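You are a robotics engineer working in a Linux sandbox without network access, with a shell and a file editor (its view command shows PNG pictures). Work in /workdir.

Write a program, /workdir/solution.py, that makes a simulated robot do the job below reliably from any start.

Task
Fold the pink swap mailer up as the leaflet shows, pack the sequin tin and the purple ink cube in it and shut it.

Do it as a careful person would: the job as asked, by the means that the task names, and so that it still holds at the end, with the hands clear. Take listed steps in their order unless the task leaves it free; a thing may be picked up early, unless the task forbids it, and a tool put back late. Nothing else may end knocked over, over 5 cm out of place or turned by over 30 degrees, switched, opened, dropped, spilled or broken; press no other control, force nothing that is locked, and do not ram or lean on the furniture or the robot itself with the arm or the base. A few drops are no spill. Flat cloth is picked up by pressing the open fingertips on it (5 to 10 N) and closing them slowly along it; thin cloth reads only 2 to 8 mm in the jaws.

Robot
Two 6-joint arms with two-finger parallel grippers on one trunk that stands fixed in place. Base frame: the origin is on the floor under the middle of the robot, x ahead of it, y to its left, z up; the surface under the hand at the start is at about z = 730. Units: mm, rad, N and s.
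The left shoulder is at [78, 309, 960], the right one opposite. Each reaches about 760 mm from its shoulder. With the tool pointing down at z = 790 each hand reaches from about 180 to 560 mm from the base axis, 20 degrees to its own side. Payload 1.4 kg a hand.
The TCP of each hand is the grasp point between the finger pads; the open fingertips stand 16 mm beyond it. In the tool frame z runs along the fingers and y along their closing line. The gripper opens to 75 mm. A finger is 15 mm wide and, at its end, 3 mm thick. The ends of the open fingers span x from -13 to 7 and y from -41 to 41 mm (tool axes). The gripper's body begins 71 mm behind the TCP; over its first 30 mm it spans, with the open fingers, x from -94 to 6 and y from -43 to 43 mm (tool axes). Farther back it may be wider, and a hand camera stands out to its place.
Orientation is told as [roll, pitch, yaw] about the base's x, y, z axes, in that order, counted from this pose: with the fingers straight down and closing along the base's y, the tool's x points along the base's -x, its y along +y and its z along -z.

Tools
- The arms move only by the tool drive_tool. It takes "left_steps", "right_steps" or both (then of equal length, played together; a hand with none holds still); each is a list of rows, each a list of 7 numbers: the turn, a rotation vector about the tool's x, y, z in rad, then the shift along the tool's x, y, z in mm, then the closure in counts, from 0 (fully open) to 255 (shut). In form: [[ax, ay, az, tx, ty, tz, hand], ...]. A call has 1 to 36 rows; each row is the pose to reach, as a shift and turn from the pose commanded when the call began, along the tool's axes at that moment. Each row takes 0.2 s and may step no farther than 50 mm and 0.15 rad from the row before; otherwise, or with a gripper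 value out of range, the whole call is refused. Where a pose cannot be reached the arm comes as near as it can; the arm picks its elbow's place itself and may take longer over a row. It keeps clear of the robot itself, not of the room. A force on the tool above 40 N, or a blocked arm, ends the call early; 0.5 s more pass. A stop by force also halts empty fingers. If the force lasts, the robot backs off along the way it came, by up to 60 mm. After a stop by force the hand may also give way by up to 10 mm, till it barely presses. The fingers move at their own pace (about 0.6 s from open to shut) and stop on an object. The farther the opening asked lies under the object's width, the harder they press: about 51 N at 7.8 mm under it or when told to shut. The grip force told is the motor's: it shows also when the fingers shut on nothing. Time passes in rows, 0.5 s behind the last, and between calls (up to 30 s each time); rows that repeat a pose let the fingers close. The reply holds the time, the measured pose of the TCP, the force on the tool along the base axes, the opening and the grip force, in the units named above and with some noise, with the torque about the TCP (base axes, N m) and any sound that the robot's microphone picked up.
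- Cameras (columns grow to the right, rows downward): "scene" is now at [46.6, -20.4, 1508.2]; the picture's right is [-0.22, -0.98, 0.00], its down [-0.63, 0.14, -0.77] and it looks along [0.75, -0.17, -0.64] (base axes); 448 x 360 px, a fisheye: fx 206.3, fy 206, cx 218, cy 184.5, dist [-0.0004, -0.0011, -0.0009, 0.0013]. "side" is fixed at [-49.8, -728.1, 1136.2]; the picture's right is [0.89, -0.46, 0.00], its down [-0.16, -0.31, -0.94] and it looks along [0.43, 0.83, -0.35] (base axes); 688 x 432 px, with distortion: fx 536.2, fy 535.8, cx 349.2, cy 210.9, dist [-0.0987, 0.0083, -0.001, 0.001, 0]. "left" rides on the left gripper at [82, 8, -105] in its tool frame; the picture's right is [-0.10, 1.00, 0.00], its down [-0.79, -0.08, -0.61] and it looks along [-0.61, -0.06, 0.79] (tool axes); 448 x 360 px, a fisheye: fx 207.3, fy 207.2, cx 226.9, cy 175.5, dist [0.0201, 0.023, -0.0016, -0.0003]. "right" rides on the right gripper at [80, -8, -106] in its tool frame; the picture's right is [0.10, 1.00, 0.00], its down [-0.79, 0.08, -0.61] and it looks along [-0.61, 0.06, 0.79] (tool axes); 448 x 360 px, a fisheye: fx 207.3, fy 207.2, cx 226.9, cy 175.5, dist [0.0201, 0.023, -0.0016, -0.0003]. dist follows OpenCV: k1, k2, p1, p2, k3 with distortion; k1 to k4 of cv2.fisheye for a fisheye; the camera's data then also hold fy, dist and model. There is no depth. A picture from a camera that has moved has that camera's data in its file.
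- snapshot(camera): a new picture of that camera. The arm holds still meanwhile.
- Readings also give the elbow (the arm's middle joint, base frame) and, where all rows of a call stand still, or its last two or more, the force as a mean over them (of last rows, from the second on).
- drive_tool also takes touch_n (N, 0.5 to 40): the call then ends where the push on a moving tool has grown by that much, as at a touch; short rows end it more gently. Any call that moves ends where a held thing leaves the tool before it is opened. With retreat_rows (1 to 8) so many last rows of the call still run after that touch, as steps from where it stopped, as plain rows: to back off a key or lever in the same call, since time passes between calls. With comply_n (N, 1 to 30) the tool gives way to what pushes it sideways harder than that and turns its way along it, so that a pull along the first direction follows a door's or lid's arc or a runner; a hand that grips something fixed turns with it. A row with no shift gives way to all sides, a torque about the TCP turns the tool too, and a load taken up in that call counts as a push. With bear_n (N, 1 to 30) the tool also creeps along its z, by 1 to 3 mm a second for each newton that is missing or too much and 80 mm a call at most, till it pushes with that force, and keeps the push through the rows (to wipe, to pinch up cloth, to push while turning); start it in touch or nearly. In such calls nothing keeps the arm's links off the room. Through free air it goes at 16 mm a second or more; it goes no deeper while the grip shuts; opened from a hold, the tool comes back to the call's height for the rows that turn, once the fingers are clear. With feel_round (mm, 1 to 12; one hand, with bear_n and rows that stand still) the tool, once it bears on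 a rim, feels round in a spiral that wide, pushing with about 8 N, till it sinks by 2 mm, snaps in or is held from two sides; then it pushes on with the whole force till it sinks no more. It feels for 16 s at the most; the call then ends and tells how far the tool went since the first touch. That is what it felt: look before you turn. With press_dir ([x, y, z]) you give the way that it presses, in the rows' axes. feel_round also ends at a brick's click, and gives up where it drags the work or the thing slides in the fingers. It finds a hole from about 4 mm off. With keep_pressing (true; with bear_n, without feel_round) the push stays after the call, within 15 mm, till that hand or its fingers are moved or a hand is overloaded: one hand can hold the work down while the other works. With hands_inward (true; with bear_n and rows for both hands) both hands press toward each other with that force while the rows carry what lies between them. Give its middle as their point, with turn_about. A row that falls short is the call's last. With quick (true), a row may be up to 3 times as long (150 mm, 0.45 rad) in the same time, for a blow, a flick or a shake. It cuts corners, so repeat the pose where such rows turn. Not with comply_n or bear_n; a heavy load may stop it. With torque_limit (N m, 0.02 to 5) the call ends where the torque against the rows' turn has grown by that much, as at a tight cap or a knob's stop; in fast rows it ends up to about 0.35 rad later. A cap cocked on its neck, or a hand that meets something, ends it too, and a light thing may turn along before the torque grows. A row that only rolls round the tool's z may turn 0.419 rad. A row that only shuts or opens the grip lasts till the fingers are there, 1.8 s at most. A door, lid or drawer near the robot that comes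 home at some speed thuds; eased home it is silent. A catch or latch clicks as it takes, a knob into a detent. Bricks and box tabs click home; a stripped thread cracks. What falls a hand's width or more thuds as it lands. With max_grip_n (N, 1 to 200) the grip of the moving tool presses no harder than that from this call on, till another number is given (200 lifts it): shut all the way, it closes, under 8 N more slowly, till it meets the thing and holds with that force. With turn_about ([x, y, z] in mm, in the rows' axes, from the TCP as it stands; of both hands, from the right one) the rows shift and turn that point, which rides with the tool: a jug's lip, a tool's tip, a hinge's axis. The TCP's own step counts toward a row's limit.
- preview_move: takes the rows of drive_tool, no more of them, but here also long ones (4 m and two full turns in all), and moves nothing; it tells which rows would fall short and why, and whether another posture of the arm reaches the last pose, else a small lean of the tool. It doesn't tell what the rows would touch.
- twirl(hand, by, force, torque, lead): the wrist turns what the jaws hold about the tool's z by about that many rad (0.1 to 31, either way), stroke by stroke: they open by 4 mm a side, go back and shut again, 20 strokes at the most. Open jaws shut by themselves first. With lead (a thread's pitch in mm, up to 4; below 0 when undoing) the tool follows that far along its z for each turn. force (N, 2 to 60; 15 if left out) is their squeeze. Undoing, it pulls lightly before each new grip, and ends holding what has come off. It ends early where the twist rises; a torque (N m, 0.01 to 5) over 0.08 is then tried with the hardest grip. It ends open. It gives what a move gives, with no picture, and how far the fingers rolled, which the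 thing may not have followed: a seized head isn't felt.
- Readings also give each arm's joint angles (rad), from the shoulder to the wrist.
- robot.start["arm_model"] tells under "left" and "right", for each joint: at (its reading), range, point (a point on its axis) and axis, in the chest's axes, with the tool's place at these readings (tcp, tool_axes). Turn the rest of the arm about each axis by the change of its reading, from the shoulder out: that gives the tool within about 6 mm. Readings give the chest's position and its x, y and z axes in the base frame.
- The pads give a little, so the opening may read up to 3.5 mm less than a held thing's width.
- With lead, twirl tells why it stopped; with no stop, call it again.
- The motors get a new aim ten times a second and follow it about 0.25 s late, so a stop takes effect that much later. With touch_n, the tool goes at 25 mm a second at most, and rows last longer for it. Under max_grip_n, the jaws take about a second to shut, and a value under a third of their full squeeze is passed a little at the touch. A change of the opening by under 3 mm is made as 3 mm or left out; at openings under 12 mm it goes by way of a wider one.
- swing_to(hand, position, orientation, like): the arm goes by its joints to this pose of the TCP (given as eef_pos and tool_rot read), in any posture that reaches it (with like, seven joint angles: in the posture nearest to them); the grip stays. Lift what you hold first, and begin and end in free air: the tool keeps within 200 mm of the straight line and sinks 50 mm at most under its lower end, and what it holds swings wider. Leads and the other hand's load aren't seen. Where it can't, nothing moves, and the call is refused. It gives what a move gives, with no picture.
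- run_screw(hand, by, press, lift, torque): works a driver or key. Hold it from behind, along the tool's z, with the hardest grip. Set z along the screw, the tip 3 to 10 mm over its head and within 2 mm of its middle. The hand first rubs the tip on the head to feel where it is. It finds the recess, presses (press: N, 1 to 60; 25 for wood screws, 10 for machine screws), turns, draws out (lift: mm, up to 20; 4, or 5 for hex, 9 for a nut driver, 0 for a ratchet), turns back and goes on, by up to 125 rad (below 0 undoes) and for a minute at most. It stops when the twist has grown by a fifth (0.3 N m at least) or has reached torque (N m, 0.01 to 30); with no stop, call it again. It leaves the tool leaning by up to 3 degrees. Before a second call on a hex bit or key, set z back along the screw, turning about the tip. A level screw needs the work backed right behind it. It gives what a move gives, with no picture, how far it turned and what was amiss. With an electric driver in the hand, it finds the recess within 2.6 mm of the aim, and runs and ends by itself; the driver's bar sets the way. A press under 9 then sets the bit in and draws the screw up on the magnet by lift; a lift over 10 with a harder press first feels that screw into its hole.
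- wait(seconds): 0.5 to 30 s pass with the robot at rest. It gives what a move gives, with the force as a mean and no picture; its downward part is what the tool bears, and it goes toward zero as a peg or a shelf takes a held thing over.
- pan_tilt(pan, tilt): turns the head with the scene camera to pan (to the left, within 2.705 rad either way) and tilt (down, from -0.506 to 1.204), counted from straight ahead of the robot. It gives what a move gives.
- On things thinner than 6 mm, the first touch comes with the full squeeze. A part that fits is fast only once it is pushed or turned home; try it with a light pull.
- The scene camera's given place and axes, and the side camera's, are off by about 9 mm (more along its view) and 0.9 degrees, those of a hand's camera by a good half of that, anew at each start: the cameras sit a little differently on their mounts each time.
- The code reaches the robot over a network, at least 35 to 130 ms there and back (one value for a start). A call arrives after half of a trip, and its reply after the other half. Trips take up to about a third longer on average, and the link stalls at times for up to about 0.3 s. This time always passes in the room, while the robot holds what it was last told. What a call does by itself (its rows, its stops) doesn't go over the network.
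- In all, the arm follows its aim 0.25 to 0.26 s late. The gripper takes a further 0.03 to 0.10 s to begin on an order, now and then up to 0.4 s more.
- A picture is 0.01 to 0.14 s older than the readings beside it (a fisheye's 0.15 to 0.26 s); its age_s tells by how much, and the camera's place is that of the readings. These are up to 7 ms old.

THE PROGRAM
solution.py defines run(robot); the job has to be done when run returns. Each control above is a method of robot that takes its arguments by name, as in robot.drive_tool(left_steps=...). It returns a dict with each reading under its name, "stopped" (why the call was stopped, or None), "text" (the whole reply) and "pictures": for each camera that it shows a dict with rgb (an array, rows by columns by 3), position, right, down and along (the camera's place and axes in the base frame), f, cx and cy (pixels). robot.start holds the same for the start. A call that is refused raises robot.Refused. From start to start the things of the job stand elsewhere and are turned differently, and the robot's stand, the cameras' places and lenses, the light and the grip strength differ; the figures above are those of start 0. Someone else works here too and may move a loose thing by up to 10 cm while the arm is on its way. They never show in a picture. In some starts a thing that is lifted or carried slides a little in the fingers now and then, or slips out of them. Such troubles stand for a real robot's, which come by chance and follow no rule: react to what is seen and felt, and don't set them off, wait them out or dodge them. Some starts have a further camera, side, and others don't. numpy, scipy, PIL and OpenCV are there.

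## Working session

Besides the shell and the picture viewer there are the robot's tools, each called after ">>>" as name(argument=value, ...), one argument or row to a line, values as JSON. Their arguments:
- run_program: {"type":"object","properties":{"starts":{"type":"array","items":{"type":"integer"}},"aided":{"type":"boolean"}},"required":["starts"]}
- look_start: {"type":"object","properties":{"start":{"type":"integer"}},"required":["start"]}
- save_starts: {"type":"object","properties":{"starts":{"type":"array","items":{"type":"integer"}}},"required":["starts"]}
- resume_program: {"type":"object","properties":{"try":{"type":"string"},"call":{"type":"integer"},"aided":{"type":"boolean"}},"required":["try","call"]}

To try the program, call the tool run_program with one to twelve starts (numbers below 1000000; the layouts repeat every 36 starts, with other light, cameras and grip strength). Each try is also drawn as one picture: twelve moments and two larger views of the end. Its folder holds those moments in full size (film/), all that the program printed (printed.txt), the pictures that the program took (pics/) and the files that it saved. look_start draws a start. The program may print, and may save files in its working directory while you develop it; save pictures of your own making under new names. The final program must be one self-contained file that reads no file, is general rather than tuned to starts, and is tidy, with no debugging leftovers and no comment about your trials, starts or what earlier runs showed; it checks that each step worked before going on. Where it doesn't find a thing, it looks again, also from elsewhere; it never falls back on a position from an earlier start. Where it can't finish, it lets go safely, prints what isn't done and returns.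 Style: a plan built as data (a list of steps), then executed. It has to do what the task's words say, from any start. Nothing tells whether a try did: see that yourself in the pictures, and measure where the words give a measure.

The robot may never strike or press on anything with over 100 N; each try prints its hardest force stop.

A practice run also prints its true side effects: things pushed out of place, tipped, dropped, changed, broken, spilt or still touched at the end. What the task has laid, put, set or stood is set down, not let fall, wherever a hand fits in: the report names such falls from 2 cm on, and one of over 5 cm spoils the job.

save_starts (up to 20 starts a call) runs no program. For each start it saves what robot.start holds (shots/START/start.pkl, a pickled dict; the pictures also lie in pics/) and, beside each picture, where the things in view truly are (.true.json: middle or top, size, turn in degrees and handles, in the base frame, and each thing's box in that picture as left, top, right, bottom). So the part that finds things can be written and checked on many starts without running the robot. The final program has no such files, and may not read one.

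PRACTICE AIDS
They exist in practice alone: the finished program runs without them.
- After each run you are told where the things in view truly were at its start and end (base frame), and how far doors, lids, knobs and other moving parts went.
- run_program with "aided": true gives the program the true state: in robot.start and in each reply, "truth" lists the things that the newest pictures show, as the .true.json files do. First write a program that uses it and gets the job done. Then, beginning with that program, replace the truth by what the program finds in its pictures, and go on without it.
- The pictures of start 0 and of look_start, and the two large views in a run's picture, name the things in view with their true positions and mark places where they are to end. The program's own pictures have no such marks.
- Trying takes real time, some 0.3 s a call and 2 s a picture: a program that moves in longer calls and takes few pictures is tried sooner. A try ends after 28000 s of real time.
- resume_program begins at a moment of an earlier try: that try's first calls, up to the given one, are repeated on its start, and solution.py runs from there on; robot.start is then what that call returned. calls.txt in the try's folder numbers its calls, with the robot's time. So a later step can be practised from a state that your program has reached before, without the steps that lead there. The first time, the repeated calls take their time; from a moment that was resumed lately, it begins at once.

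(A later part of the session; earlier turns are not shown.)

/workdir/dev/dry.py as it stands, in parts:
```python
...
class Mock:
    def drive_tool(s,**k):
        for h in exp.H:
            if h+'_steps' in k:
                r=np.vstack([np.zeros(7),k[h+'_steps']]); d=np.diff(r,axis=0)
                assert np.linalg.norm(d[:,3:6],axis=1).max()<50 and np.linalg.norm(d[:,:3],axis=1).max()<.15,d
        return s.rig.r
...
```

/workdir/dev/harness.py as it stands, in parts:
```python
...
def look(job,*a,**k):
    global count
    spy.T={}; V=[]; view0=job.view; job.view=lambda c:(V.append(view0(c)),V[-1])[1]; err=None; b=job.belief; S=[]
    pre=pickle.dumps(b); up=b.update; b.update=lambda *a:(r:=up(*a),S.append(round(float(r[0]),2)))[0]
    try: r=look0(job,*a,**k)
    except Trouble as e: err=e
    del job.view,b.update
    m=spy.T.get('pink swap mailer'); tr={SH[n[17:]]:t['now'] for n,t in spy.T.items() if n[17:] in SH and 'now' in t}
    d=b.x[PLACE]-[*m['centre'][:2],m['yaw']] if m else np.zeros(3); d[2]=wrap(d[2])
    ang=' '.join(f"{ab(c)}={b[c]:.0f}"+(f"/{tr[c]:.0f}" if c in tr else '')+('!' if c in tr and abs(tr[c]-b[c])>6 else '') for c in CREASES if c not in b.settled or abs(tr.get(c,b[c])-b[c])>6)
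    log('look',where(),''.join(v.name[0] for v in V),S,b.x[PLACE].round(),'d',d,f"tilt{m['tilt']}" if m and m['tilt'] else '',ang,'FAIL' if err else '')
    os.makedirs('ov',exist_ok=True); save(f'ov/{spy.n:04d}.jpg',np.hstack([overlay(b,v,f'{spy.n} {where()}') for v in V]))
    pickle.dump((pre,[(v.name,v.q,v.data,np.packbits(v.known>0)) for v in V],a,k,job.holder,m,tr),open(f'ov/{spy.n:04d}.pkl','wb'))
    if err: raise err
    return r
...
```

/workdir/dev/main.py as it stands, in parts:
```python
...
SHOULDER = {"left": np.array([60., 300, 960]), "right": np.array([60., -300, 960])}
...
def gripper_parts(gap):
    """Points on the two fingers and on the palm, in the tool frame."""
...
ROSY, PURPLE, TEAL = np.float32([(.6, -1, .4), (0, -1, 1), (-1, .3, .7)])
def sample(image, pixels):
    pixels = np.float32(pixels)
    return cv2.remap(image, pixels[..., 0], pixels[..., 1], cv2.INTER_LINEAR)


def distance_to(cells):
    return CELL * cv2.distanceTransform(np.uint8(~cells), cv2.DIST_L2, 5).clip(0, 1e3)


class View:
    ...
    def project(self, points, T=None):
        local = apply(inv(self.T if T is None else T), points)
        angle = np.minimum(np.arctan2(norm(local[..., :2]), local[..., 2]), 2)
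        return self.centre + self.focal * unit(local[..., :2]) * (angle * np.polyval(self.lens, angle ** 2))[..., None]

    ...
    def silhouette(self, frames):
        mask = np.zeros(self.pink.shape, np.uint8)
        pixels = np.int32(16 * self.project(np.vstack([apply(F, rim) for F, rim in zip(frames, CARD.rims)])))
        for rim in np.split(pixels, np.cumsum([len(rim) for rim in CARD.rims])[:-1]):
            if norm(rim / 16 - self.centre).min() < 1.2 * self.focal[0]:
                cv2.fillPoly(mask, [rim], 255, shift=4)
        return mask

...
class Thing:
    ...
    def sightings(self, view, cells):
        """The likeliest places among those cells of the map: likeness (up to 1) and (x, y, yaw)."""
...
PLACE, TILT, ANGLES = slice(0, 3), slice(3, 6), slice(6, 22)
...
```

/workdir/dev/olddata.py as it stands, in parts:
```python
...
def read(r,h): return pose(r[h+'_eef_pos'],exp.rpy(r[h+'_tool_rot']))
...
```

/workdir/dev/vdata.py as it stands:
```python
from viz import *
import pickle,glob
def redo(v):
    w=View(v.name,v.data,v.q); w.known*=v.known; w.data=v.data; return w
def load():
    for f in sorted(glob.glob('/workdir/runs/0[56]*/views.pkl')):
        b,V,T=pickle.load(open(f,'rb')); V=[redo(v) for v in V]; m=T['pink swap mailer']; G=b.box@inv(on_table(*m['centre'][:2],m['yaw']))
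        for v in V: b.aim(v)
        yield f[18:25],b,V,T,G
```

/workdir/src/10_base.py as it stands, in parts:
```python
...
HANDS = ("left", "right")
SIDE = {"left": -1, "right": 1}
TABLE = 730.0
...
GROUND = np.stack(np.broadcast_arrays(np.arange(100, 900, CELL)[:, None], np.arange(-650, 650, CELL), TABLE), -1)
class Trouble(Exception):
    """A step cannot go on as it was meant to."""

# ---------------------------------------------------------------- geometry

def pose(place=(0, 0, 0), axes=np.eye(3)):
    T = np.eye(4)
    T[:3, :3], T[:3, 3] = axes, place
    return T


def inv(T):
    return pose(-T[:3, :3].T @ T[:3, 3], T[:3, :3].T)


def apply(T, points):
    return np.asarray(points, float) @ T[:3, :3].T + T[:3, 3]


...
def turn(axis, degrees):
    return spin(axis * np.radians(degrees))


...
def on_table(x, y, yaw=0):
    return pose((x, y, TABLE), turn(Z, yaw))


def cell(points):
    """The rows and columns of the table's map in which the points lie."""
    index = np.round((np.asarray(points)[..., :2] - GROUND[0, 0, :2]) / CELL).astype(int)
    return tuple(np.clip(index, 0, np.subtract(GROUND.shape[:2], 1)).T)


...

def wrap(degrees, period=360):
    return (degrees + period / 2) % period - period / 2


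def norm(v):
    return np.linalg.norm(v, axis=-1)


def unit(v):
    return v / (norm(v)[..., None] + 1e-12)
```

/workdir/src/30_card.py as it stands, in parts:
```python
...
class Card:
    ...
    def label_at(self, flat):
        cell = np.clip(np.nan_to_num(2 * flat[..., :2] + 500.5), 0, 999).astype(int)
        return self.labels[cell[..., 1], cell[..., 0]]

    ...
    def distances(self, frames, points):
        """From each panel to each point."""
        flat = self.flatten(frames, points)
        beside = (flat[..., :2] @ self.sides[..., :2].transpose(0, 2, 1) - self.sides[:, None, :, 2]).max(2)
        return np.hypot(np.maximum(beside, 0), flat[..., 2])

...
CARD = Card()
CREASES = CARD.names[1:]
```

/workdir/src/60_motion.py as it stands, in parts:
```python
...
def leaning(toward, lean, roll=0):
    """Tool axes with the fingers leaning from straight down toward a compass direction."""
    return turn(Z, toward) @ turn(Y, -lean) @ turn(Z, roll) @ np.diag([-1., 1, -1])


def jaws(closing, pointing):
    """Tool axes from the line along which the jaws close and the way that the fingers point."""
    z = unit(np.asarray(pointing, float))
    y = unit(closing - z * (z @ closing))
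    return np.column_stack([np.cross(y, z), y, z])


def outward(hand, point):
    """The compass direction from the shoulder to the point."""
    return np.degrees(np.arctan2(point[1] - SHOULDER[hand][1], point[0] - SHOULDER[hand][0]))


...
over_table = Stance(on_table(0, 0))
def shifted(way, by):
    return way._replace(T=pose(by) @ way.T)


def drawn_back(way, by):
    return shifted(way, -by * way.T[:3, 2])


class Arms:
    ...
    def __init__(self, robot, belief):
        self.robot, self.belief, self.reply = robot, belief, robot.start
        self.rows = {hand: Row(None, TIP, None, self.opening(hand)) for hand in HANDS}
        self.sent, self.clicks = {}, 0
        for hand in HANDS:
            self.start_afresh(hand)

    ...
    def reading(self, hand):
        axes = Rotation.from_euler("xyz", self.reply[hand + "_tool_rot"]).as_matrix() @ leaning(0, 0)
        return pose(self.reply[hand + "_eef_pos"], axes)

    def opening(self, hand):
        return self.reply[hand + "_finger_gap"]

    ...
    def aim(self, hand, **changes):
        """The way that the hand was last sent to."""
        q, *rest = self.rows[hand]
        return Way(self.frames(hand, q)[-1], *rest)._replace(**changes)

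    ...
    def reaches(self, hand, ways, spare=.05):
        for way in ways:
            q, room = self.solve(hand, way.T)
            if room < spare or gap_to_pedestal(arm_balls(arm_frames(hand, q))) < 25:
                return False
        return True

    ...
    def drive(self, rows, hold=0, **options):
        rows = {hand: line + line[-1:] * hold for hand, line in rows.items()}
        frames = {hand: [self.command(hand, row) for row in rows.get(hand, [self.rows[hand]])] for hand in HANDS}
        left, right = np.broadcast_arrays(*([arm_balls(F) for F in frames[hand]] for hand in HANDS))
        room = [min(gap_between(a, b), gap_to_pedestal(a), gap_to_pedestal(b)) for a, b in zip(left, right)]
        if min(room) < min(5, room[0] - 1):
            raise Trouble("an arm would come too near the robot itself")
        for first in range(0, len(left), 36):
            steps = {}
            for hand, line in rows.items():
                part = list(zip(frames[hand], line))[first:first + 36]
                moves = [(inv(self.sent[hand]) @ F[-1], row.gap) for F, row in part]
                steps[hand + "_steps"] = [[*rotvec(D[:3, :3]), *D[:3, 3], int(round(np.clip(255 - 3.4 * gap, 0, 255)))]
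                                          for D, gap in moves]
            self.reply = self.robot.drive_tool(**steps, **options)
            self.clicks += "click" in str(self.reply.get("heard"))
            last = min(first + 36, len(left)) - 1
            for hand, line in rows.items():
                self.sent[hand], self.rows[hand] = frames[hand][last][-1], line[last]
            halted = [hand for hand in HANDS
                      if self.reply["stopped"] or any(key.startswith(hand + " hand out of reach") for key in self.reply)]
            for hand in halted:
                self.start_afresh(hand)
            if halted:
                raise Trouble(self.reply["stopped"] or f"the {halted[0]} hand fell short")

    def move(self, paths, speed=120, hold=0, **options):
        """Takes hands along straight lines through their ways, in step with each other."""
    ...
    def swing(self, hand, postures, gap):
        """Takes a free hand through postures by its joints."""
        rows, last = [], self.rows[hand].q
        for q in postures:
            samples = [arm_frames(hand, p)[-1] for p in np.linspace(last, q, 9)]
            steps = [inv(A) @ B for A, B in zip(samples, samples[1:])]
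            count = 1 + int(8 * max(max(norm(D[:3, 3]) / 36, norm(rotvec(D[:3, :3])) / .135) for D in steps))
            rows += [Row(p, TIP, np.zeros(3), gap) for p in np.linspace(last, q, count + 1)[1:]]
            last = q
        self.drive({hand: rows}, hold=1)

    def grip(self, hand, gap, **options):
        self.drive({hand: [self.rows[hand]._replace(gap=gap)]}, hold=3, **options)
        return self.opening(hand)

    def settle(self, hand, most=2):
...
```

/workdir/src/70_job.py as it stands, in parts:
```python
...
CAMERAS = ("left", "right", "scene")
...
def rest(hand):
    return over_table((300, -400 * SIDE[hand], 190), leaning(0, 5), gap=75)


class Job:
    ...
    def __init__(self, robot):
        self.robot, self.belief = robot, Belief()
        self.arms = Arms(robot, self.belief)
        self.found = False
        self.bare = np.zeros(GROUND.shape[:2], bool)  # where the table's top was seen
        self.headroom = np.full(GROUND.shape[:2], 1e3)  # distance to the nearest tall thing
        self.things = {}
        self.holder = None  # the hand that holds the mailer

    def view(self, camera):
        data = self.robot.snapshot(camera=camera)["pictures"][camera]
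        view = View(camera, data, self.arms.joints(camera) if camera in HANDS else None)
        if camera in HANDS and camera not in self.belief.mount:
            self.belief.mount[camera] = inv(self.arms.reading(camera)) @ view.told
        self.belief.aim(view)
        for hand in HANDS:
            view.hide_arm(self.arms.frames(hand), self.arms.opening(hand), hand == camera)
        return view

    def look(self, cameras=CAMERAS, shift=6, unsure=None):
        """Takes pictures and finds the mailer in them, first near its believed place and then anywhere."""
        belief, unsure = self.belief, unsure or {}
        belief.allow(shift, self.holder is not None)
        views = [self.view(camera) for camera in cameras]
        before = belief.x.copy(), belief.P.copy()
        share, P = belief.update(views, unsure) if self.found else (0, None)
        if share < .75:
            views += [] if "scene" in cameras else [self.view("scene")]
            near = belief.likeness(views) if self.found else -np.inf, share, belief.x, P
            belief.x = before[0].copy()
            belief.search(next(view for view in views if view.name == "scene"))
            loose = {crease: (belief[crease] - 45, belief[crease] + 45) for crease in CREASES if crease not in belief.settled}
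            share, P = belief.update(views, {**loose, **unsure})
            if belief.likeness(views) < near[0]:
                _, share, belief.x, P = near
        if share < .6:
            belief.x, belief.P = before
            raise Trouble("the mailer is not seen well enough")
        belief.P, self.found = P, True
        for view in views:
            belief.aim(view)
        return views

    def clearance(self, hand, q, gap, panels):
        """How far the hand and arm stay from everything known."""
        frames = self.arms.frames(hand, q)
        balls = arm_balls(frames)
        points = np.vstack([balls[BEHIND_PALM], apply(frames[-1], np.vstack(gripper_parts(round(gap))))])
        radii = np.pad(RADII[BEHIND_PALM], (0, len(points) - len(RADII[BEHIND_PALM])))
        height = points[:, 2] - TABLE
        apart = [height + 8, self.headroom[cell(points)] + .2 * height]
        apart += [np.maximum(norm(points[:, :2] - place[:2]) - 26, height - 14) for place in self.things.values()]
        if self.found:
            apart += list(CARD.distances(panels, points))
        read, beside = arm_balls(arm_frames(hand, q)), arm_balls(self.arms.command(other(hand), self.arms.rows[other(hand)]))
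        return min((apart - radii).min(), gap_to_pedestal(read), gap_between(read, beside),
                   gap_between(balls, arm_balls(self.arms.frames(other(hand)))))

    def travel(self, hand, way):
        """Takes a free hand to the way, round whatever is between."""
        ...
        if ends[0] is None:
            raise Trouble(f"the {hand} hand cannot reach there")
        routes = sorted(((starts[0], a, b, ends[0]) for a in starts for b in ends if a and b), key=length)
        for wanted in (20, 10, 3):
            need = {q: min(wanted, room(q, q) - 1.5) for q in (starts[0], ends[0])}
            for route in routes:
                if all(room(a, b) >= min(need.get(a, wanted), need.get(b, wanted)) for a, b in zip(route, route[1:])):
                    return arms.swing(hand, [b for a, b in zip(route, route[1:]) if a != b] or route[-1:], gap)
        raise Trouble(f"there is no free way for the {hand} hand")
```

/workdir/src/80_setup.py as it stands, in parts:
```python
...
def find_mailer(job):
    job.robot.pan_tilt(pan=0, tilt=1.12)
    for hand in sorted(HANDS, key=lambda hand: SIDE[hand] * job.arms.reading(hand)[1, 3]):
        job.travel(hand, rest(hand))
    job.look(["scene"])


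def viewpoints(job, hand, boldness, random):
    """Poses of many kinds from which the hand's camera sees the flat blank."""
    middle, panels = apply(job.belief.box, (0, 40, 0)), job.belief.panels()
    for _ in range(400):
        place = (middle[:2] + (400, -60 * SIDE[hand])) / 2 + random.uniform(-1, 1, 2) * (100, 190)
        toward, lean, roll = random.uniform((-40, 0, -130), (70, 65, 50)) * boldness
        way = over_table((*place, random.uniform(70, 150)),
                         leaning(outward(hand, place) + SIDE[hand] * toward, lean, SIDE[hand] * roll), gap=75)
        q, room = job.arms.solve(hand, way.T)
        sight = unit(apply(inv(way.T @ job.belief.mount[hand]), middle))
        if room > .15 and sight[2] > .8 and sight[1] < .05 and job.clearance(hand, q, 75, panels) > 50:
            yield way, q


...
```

```bash
cd /workdir && python3 - <<'E'
def sub(p,a,b):
    s=open(p).read(); assert s.count(a)==1,(p,a,s.count(a)); open(p,'w').write(s.replace(a,b))
p='src/60_motion.py'
sub(p,'''        self.sent, self.clicks = {}, 0
''','''        self.sent, self.clicks, self.still = {}, 0, False
''')
sub(p,'''            self.reply = self.robot.drive_tool(**steps, **options)
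''','''            self.reply, self.still = self.robot.drive_tool(**steps, **options), False
''')
sub(p,'''        self.drive({hand: rows}, hold=1)

    def grip(self, hand, gap, **options):
        self.drive({hand: [self.rows[hand]._replace(gap=gap)]}, hold=3, **options)
        return self.opening(hand)
''','''        self.drive({hand: rows})

    def grip(self, hand, gap, force=200):
        self.drive({hand: [self.rows[hand]._replace(gap=gap)]}, hold=3, max_grip_n=force)
        return self.opening(hand)

    def wait(self, seconds):
        self.reply, self.still = self.robot.wait(seconds=seconds), True
''')
sub(p,'''def jaws(closing''','''def sideways(lean):
    """Tool axes with the jaws closing in the y-z plane and the fingers leaning toward +y."""
    return leaning(90, lean, -90)


def jaws(closing''')
p='src/70_job.py'
sub(p,'''        data = self.robot.snapshot''','''        if not self.arms.still:
            self.arms.wait(.8)
        data = self.robot.snapshot''')
sub(p,'''        self.bare = np.zeros(GROUND.shape[:2], bool)  # where the table's top was seen
        self.headroom = np.full(GROUND.shape[:2], 1e3)  # distance to the nearest tall thing
        self.things = {}
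        self.holder = None  # the hand that holds the mailer
''','''        self.inland = np.zeros(GROUND.shape[:2])  # distance to where the free table ends
        self.headroom = np.full(GROUND.shape[:2], 1e3)  # distance to what stands at its back
        self.bench = None  # the place (x, y, yaw) at which the blank is folded
        self.things = {}  # where they were last seen
        self.holders = set()  # the hands that grip the mailer
''')
sub(p,"self.holder is not None","bool(self.holders)")
sub(p,'''    def clearance(''','''    def survey(self, cameras):
        """Maps the free part of the table: what has the tint of the table round the blank."""
        green, covered = np.zeros((2, *GROUND.shape[:2]), bool)
        for view in self.look(cameras):
            pixels = view.project(GROUND)
            known, tint = sample(view.known, pixels) > .9, cv2.blur(sample(view.logs @ ROSY, pixels), (3, 3))
            off_card = distance_to(sample(view.silhouette(self.belief.panels()), pixels) > 0)
            around = known & (abs(off_card - 50) < 30) & (tint < .02)
            if around.sum() > 50:
                green[known], covered[known] = tint[known] < np.median(tint[around]) + .04, off_card[known] < 20
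        _, parts, sizes, _ = cv2.connectedComponentsWithStats(np.uint8(green))
        if len(sizes) < 2:
            raise Trouble("the table is not seen")
        hull = cv2.convexHull(cv2.findNonZero(np.uint8(parts == 1 + sizes[1:, cv2.CC_STAT_AREA].argmax())))
        free = distance_to(distance_to(green | covered) > 35) > 35
        free &= cv2.fillPoly(np.zeros(free.shape, np.uint8), [hull], 1) > 0
        self.inland = distance_to(~free)
        self.headroom = distance_to(~free & (GROUND[..., 0] > 540) & (abs(GROUND[..., 1]) < 280))

    def clearance(''')
sub(p,'''        raise Trouble(f"there is no free way for the {hand} hand")
''','''        raise Trouble(f"there is no free way for the {hand} hand")

    def press(self, hand, way, force):
        """Holds the card down with the shut fingertips."""
        self.travel(hand, shifted(way, 20 * Z)._replace(gap=0))
        self.arms.move({hand: [way, way._replace(force=-force * Z)]}, speed=60)

    def clamp(self, hand):
        """Shuts the jaws on the card that is between them."""
        self.holders.add(hand)
        if self.arms.grip(hand, 0) < .5:
            raise Trouble(f"the {hand} hand has missed the card")

    def let_go(self, hand, by=45):
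        """Takes the force off, opens the jaws if they hold the card, and draws the hand back."""
        arms = self.arms
        ways = [arms.aim(hand, force=np.zeros(3))]
        if hand in self.holders:
            arms.move({hand: ways})
            arms.grip(hand, arms.opening(hand) + 22)
            self.holders.remove(hand)
            ways = [arms.aim(hand)]
        exits = [drawn_back(ways[0], by), shifted(ways[0], by * Z), shifted(ways[0], by * (Z + X - SIDE[hand] * Y) / 2)]
        arms.move({hand: ways + [way for way in exits if arms.reaches(hand, [way], 0)][:1]})

    def retire(self, hands=HANDS):
        for hand in sorted(hands, key=lambda hand: SIDE[hand] * self.arms.reading(hand)[1, 3]):
            if norm(self.arms.aim(hand).T[:3, 3] - rest(hand).T[:3, 3]) > 20:
                self.travel(hand, rest(hand))
''')
p='src/80_setup.py'
sub(p,'''    for hand in sorted(HANDS, key=lambda hand: SIDE[hand] * job.arms.reading(hand)[1, 3]):
        job.travel(hand, rest(hand))
    job.look(["scene"])
''','''    job.retire()
    job.survey(["scene"])
''')
sub(p,'''    job.travel(hand, rest(hand))
''','''    job.retire([hand])


def choose_bench(job):
    """Picks the place for the folding: on the table, and with room for the blank to turn."""
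    def room(x):
        middle = cell((x, 30))
        return min(job.headroom[middle] - SWEEP, job.inland[middle] - 70, 25) - abs(x - 400) / 20

    job.retire()
    job.survey(CAMERAS)
    job.bench = np.array([max(range(378, 425, 2), key=room), -8, 3])


def drag(job, shift, degrees):
    """Slides the blank under both hands' fingertips, turning it about its middle."""
    box, arms, paths = job.belief.box, job.arms, {}
    middle = apply(box, MIDDLE)
    motions = [pose(middle + t * shift, turn(Z, t * degrees)) @ pose(-middle) for t in np.linspace(0, 1, 7)]
    spots = GROUND[distance_to(CARD.label_at(apply(inv(box), GROUND)) < 0) > 12][::3]

    def strokes(hand):
        best = middle - 110 * SIDE[hand] * turn(Z, -degrees / 2) @ Y
        for spot, lean in itertools.product(spots[np.argsort(norm(spots - best))[:150]], (20, 35)):
            track = np.array([apply(motion, spot) for motion in motions]) + (2.5 - TABLE) * Z
            ways = [over_table(point, leaning(outward(hand, point), lean), force=2.5 * heading - 5 * Z, gap=0)
                    for point, heading in zip(track, unit(np.gradient(track, axis=0)))]
            if job.inland[cell(track)].min() > 20 and arms.reaches(hand, ways[::3], .2):
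                yield ([ways[0]._replace(force=-push * Z) for push in (0, 5)] + ways
                       + [ways[-1]._replace(force=-push * Z) for push in (5, 0)])

    for hand in HANDS:
        paths[hand] = first(strokes(hand), f"the {hand} hand finds no spot to drag the blank by")
        paths[hand].append(shifted(paths[hand][-1], 60 * Z - 30 * SIDE[hand] * Y)._replace(gap=75))
        paths[hand].insert(-1, shifted(paths[hand][-2], 20 * Z))
    for hand in HANDS:
        job.travel(hand, shifted(paths[hand][0], 22 * Z))
    arms.move(paths, speed=70)


def lay_out(job):
    """Brings the blank to the bench, with its lid to the robot's left. It is turned only where it has room."""
    job.look(["scene"])
    for _ in range(12):
        shift = apply(on_table(*job.bench), MIDDLE) - apply(job.belief.box, MIDDLE)
        degrees = wrap(job.bench[2] - job.belief.x[2])
        if norm(shift) < 10 and abs(degrees) < 3.5:
            return
        degrees = np.clip(degrees, -45, 45) * (norm(shift) < 35)
        shift *= min(1, 130 / norm(shift))
        drag(job, 1.2 * shift, 1.3 * degrees)
        yaw = job.belief.x[2] + degrees
        job.belief.x[PLACE] = *(apply(job.belief.box, MIDDLE) + shift - turn(Z, yaw) @ MIDDLE)[:2], wrap(yaw)
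        job.look(HANDS, shift=12)
    raise Trouble("the blank does not come to its place")
''')
sub(p,"apply(job.belief.box, (0, 40, 0))","apply(job.belief.box, MIDDLE)")
sub('src/30_card.py','''CREASES = CARD.names[1:]
''','''CREASES = CARD.names[1:]
MIDDLE, SWEEP = 40 * Y, 205  # the circle that holds the flat blank
''')
sub('src/10_base.py','''

# ---------------------------------------------------------------- geometry''','''

def first(choices, lack):
    for choice in choices:
        return choice
    raise Trouble(lack)


# ---------------------------------------------------------------- geometry''')
open('src/82_things.py','w').write('''# ---------------------------------------------------------------- steps: the tin and the cube

def holding(place, toward, height=12.5, lean=34, gap=None):
    """The way in which a thing is held. The lean keeps the gripper's body off the open lid."""
    return over_table((*place[:2], height), leaning(toward, lean), np.array([0, 0, 9]), gap=gap)


def grasps(job, thing, place):
    """The hands and compass directions with which the thing can be taken there, the easiest first."""
    for hand in sorted(HANDS, key=lambda hand: SIDE[hand] * place[1]):
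        easiest, panels = outward(hand, place), job.belief.panels()
        for toward in sorted(place[2] + np.arange(0, 360, 90 if thing.square else 15), key=lambda a: abs(wrap(a - easiest))):
            ways = [holding(place, toward, height) for height in (12, 70)]
            if job.arms.reaches(hand, ways, .12):
                body = apply(ways[0].T, np.vstack(gripper_parts(75)))
                if job.headroom[cell(body)].min() > 5 and CARD.distances(panels, body[body[:, 2] > TABLE + 10]).min() > 4:
                    yield hand, wrap(toward)


def whereabouts(job, thing):
    """Where the thing may be: first where it was last seen, then by new pictures from three places."""
    if thing in job.things:
        yield job.things[thing]
    job.retire()
    seen = [each for camera in CAMERAS for each in thing.sightings(job.view(camera), job.inland > 0)]
    yield from [place for score, place in sorted(seen, key=lambda each: -each[0])[:4] if score > .45]


def find(job, thing):
    """Goes to the thing till the hand's own camera shows it under the fingers."""
    for place in whereabouts(job, thing):
        for _ in range(4):
            hand, toward = next(grasps(job, thing, place), (None, None))
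            if hand is None:
                break
            steep = holding(place, toward, 60, 14, gap=75)
            job.travel(hand, steep if job.arms.reaches(hand, [steep], .3) else holding(place, toward, 70, gap=75))
            score, seen = next(thing.sightings(job.view(hand), norm(GROUND[..., :2] - place[:2]) < 130))
            if score < .55:
                break
            job.things[thing] = seen
            if norm(seen[:2] - place[:2]) < 15:
                return seen
            place = seen
    raise Trouble(f"the {thing.name} is not found within reach")


def take(job, thing, hand, toward):
    way = holding(job.things[thing], toward, gap=75)
    job.travel(hand, shifted(way, 30 * Z))
    job.arms.move({hand: [way]}, speed=60, hold=2)
    if not thing.height < job.arms.grip(hand, 0, 15) < thing.width + 6:
        job.arms.grip(hand, 75)
        raise Trouble(f"the {thing.name} is not in the jaws")
    job.load = hand, thing


def set_down(job, ways):
    """Carries the load through the ways and stands it at the last."""
    hand, thing = job.load
    job.arms.move({hand: ways[:-1]})
    job.arms.move({hand: [ways[-1], ways[-1]._replace(force=-2 * Z), ways[-1]]}, speed=45, hold=1)
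    job.arms.grip(hand, thing.width + 8)
    job.load, job.things[thing] = None, np.r_[apply(ways[-1].T, ways[-1].tip)[:2], heading(ways[-1].T[:3, 2])]


def put_aside(job, thing):
    """Stands the thing clear of where the blank and the hands will pass, if it is not there already."""
    place = find(job, thing)
    track = np.linspace(apply(job.belief.box, MIDDLE), apply(on_table(*job.bench), MIDDLE), 12)
    clear = np.minimum(norm(GROUND[:, :, None] - track).min(2) - SWEEP - 40,
                       280 * (norm((GROUND[..., :2] - (job.bench[0] + 15, 10)) / (250, 305)) - 1))
    if clear[cell(place)] < 0:
        hand, toward = first(grasps(job, thing, place), f"the {thing.name} cannot be taken")
        merit = np.minimum.reduce([clear, job.inland - 50, job.headroom - 70]).clip(max=15)
        merit -= norm(GROUND[..., :2] - place[:2]) / 15
        spots = GROUND.reshape(-1, 3)[np.argsort(-merit, axis=None)[:1500:5]]
        spot, there = first(((spot, there) for spot in spots for by, there in grasps(job, thing, (*spot[:2], toward))
                             if by == hand), f"there is no free place for the {thing.name}")
        take(job, thing, hand, toward)
        set_down(job, [holding(place, toward, 27), holding(spot, there, 27), holding(spot, there)])
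        job.let_go(hand)
    job.retire()


''')
sub('src/70_job.py','''        self.holders = set()''','''        self.load = None  # the hand and the thing that it carries
        self.holders = set()''')
sub('src/60_motion.py','''    return np.degrees(np.arctan2(point[1] - SHOULDER[hand][1], point[0] - SHOULDER[hand][0]))''','''    return heading(point[:2] - SHOULDER[hand][:2])''')
sub('src/10_base.py','''def wrap(''','''def heading(v):
    return np.degrees(np.arctan2(v[1], v[0]))


def wrap(''')
sub('src/80_setup.py','''force=2.5 * heading - 5 * Z, gap=0)
                    for point, heading in''','''force=2.5 * ahead - 5 * Z, gap=0)
                    for point, ahead in''')
sub('dev/harness.py','job.holder,','bool(job.holders),')
E
cat > dev/ed.py <<'E'
def sub(p,a,b):
    import glob
    p=glob.glob(f'/workdir/src/{p}*')[0] if p[0].isdigit() else p
    s=open(p).read(); assert s.count(a)==1,(p,a,s.count(a)); open(p,'w').write(s.replace(a,b))
def cut(p,a,b,new):
    "replace from a up to (not including) b"
    import glob
    p=glob.glob(f'/workdir/src/{p}*')[0] if p[0].isdigit() else p
    s=open(p).read(); i=s.index(a); j=s.index(b,i+1) if b else len(s); open(p,'w').write(s[:i]+new+s[j:])
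E
cat dev/dry.py
```

```text
import sys,os,runpy,io,contextlib; sys.path.insert(0,'/workdir/dev'); os.chdir('/tmp')
import exp,numpy as np
class Mock:
    def drive_tool(s,**k):
        for h in exp.H:
            if h+'_steps' in k:
                r=np.vstack([np.zeros(7),k[h+'_steps']]); d=np.diff(r,axis=0)
                assert np.linalg.norm(d[:,3:6],axis=1).max()<50 and np.linalg.norm(d[:,:3],axis=1).max()<.15,d
        return s.rig.r
    def wait(s,**k): return s.rig.r
    def pan_tilt(s,**k): return s.rig.r
init=exp.Rig.__init__
def ini(s,robot,*a,**k): init(s,robot,*a,**k); robot.rig=s; s.r['stopped']=None
exp.Rig.__init__=ini; exp.Rig.snap=lambda s,*a,**k:None; exp.Rig.servo=lambda *a,**k:None; exp.Rig.rep=lambda s,h:None
with contextlib.redirect_stdout(io.StringIO()): runpy.run_path('/workdir/solution.py')['run'](Mock())
print('dry ok')
```

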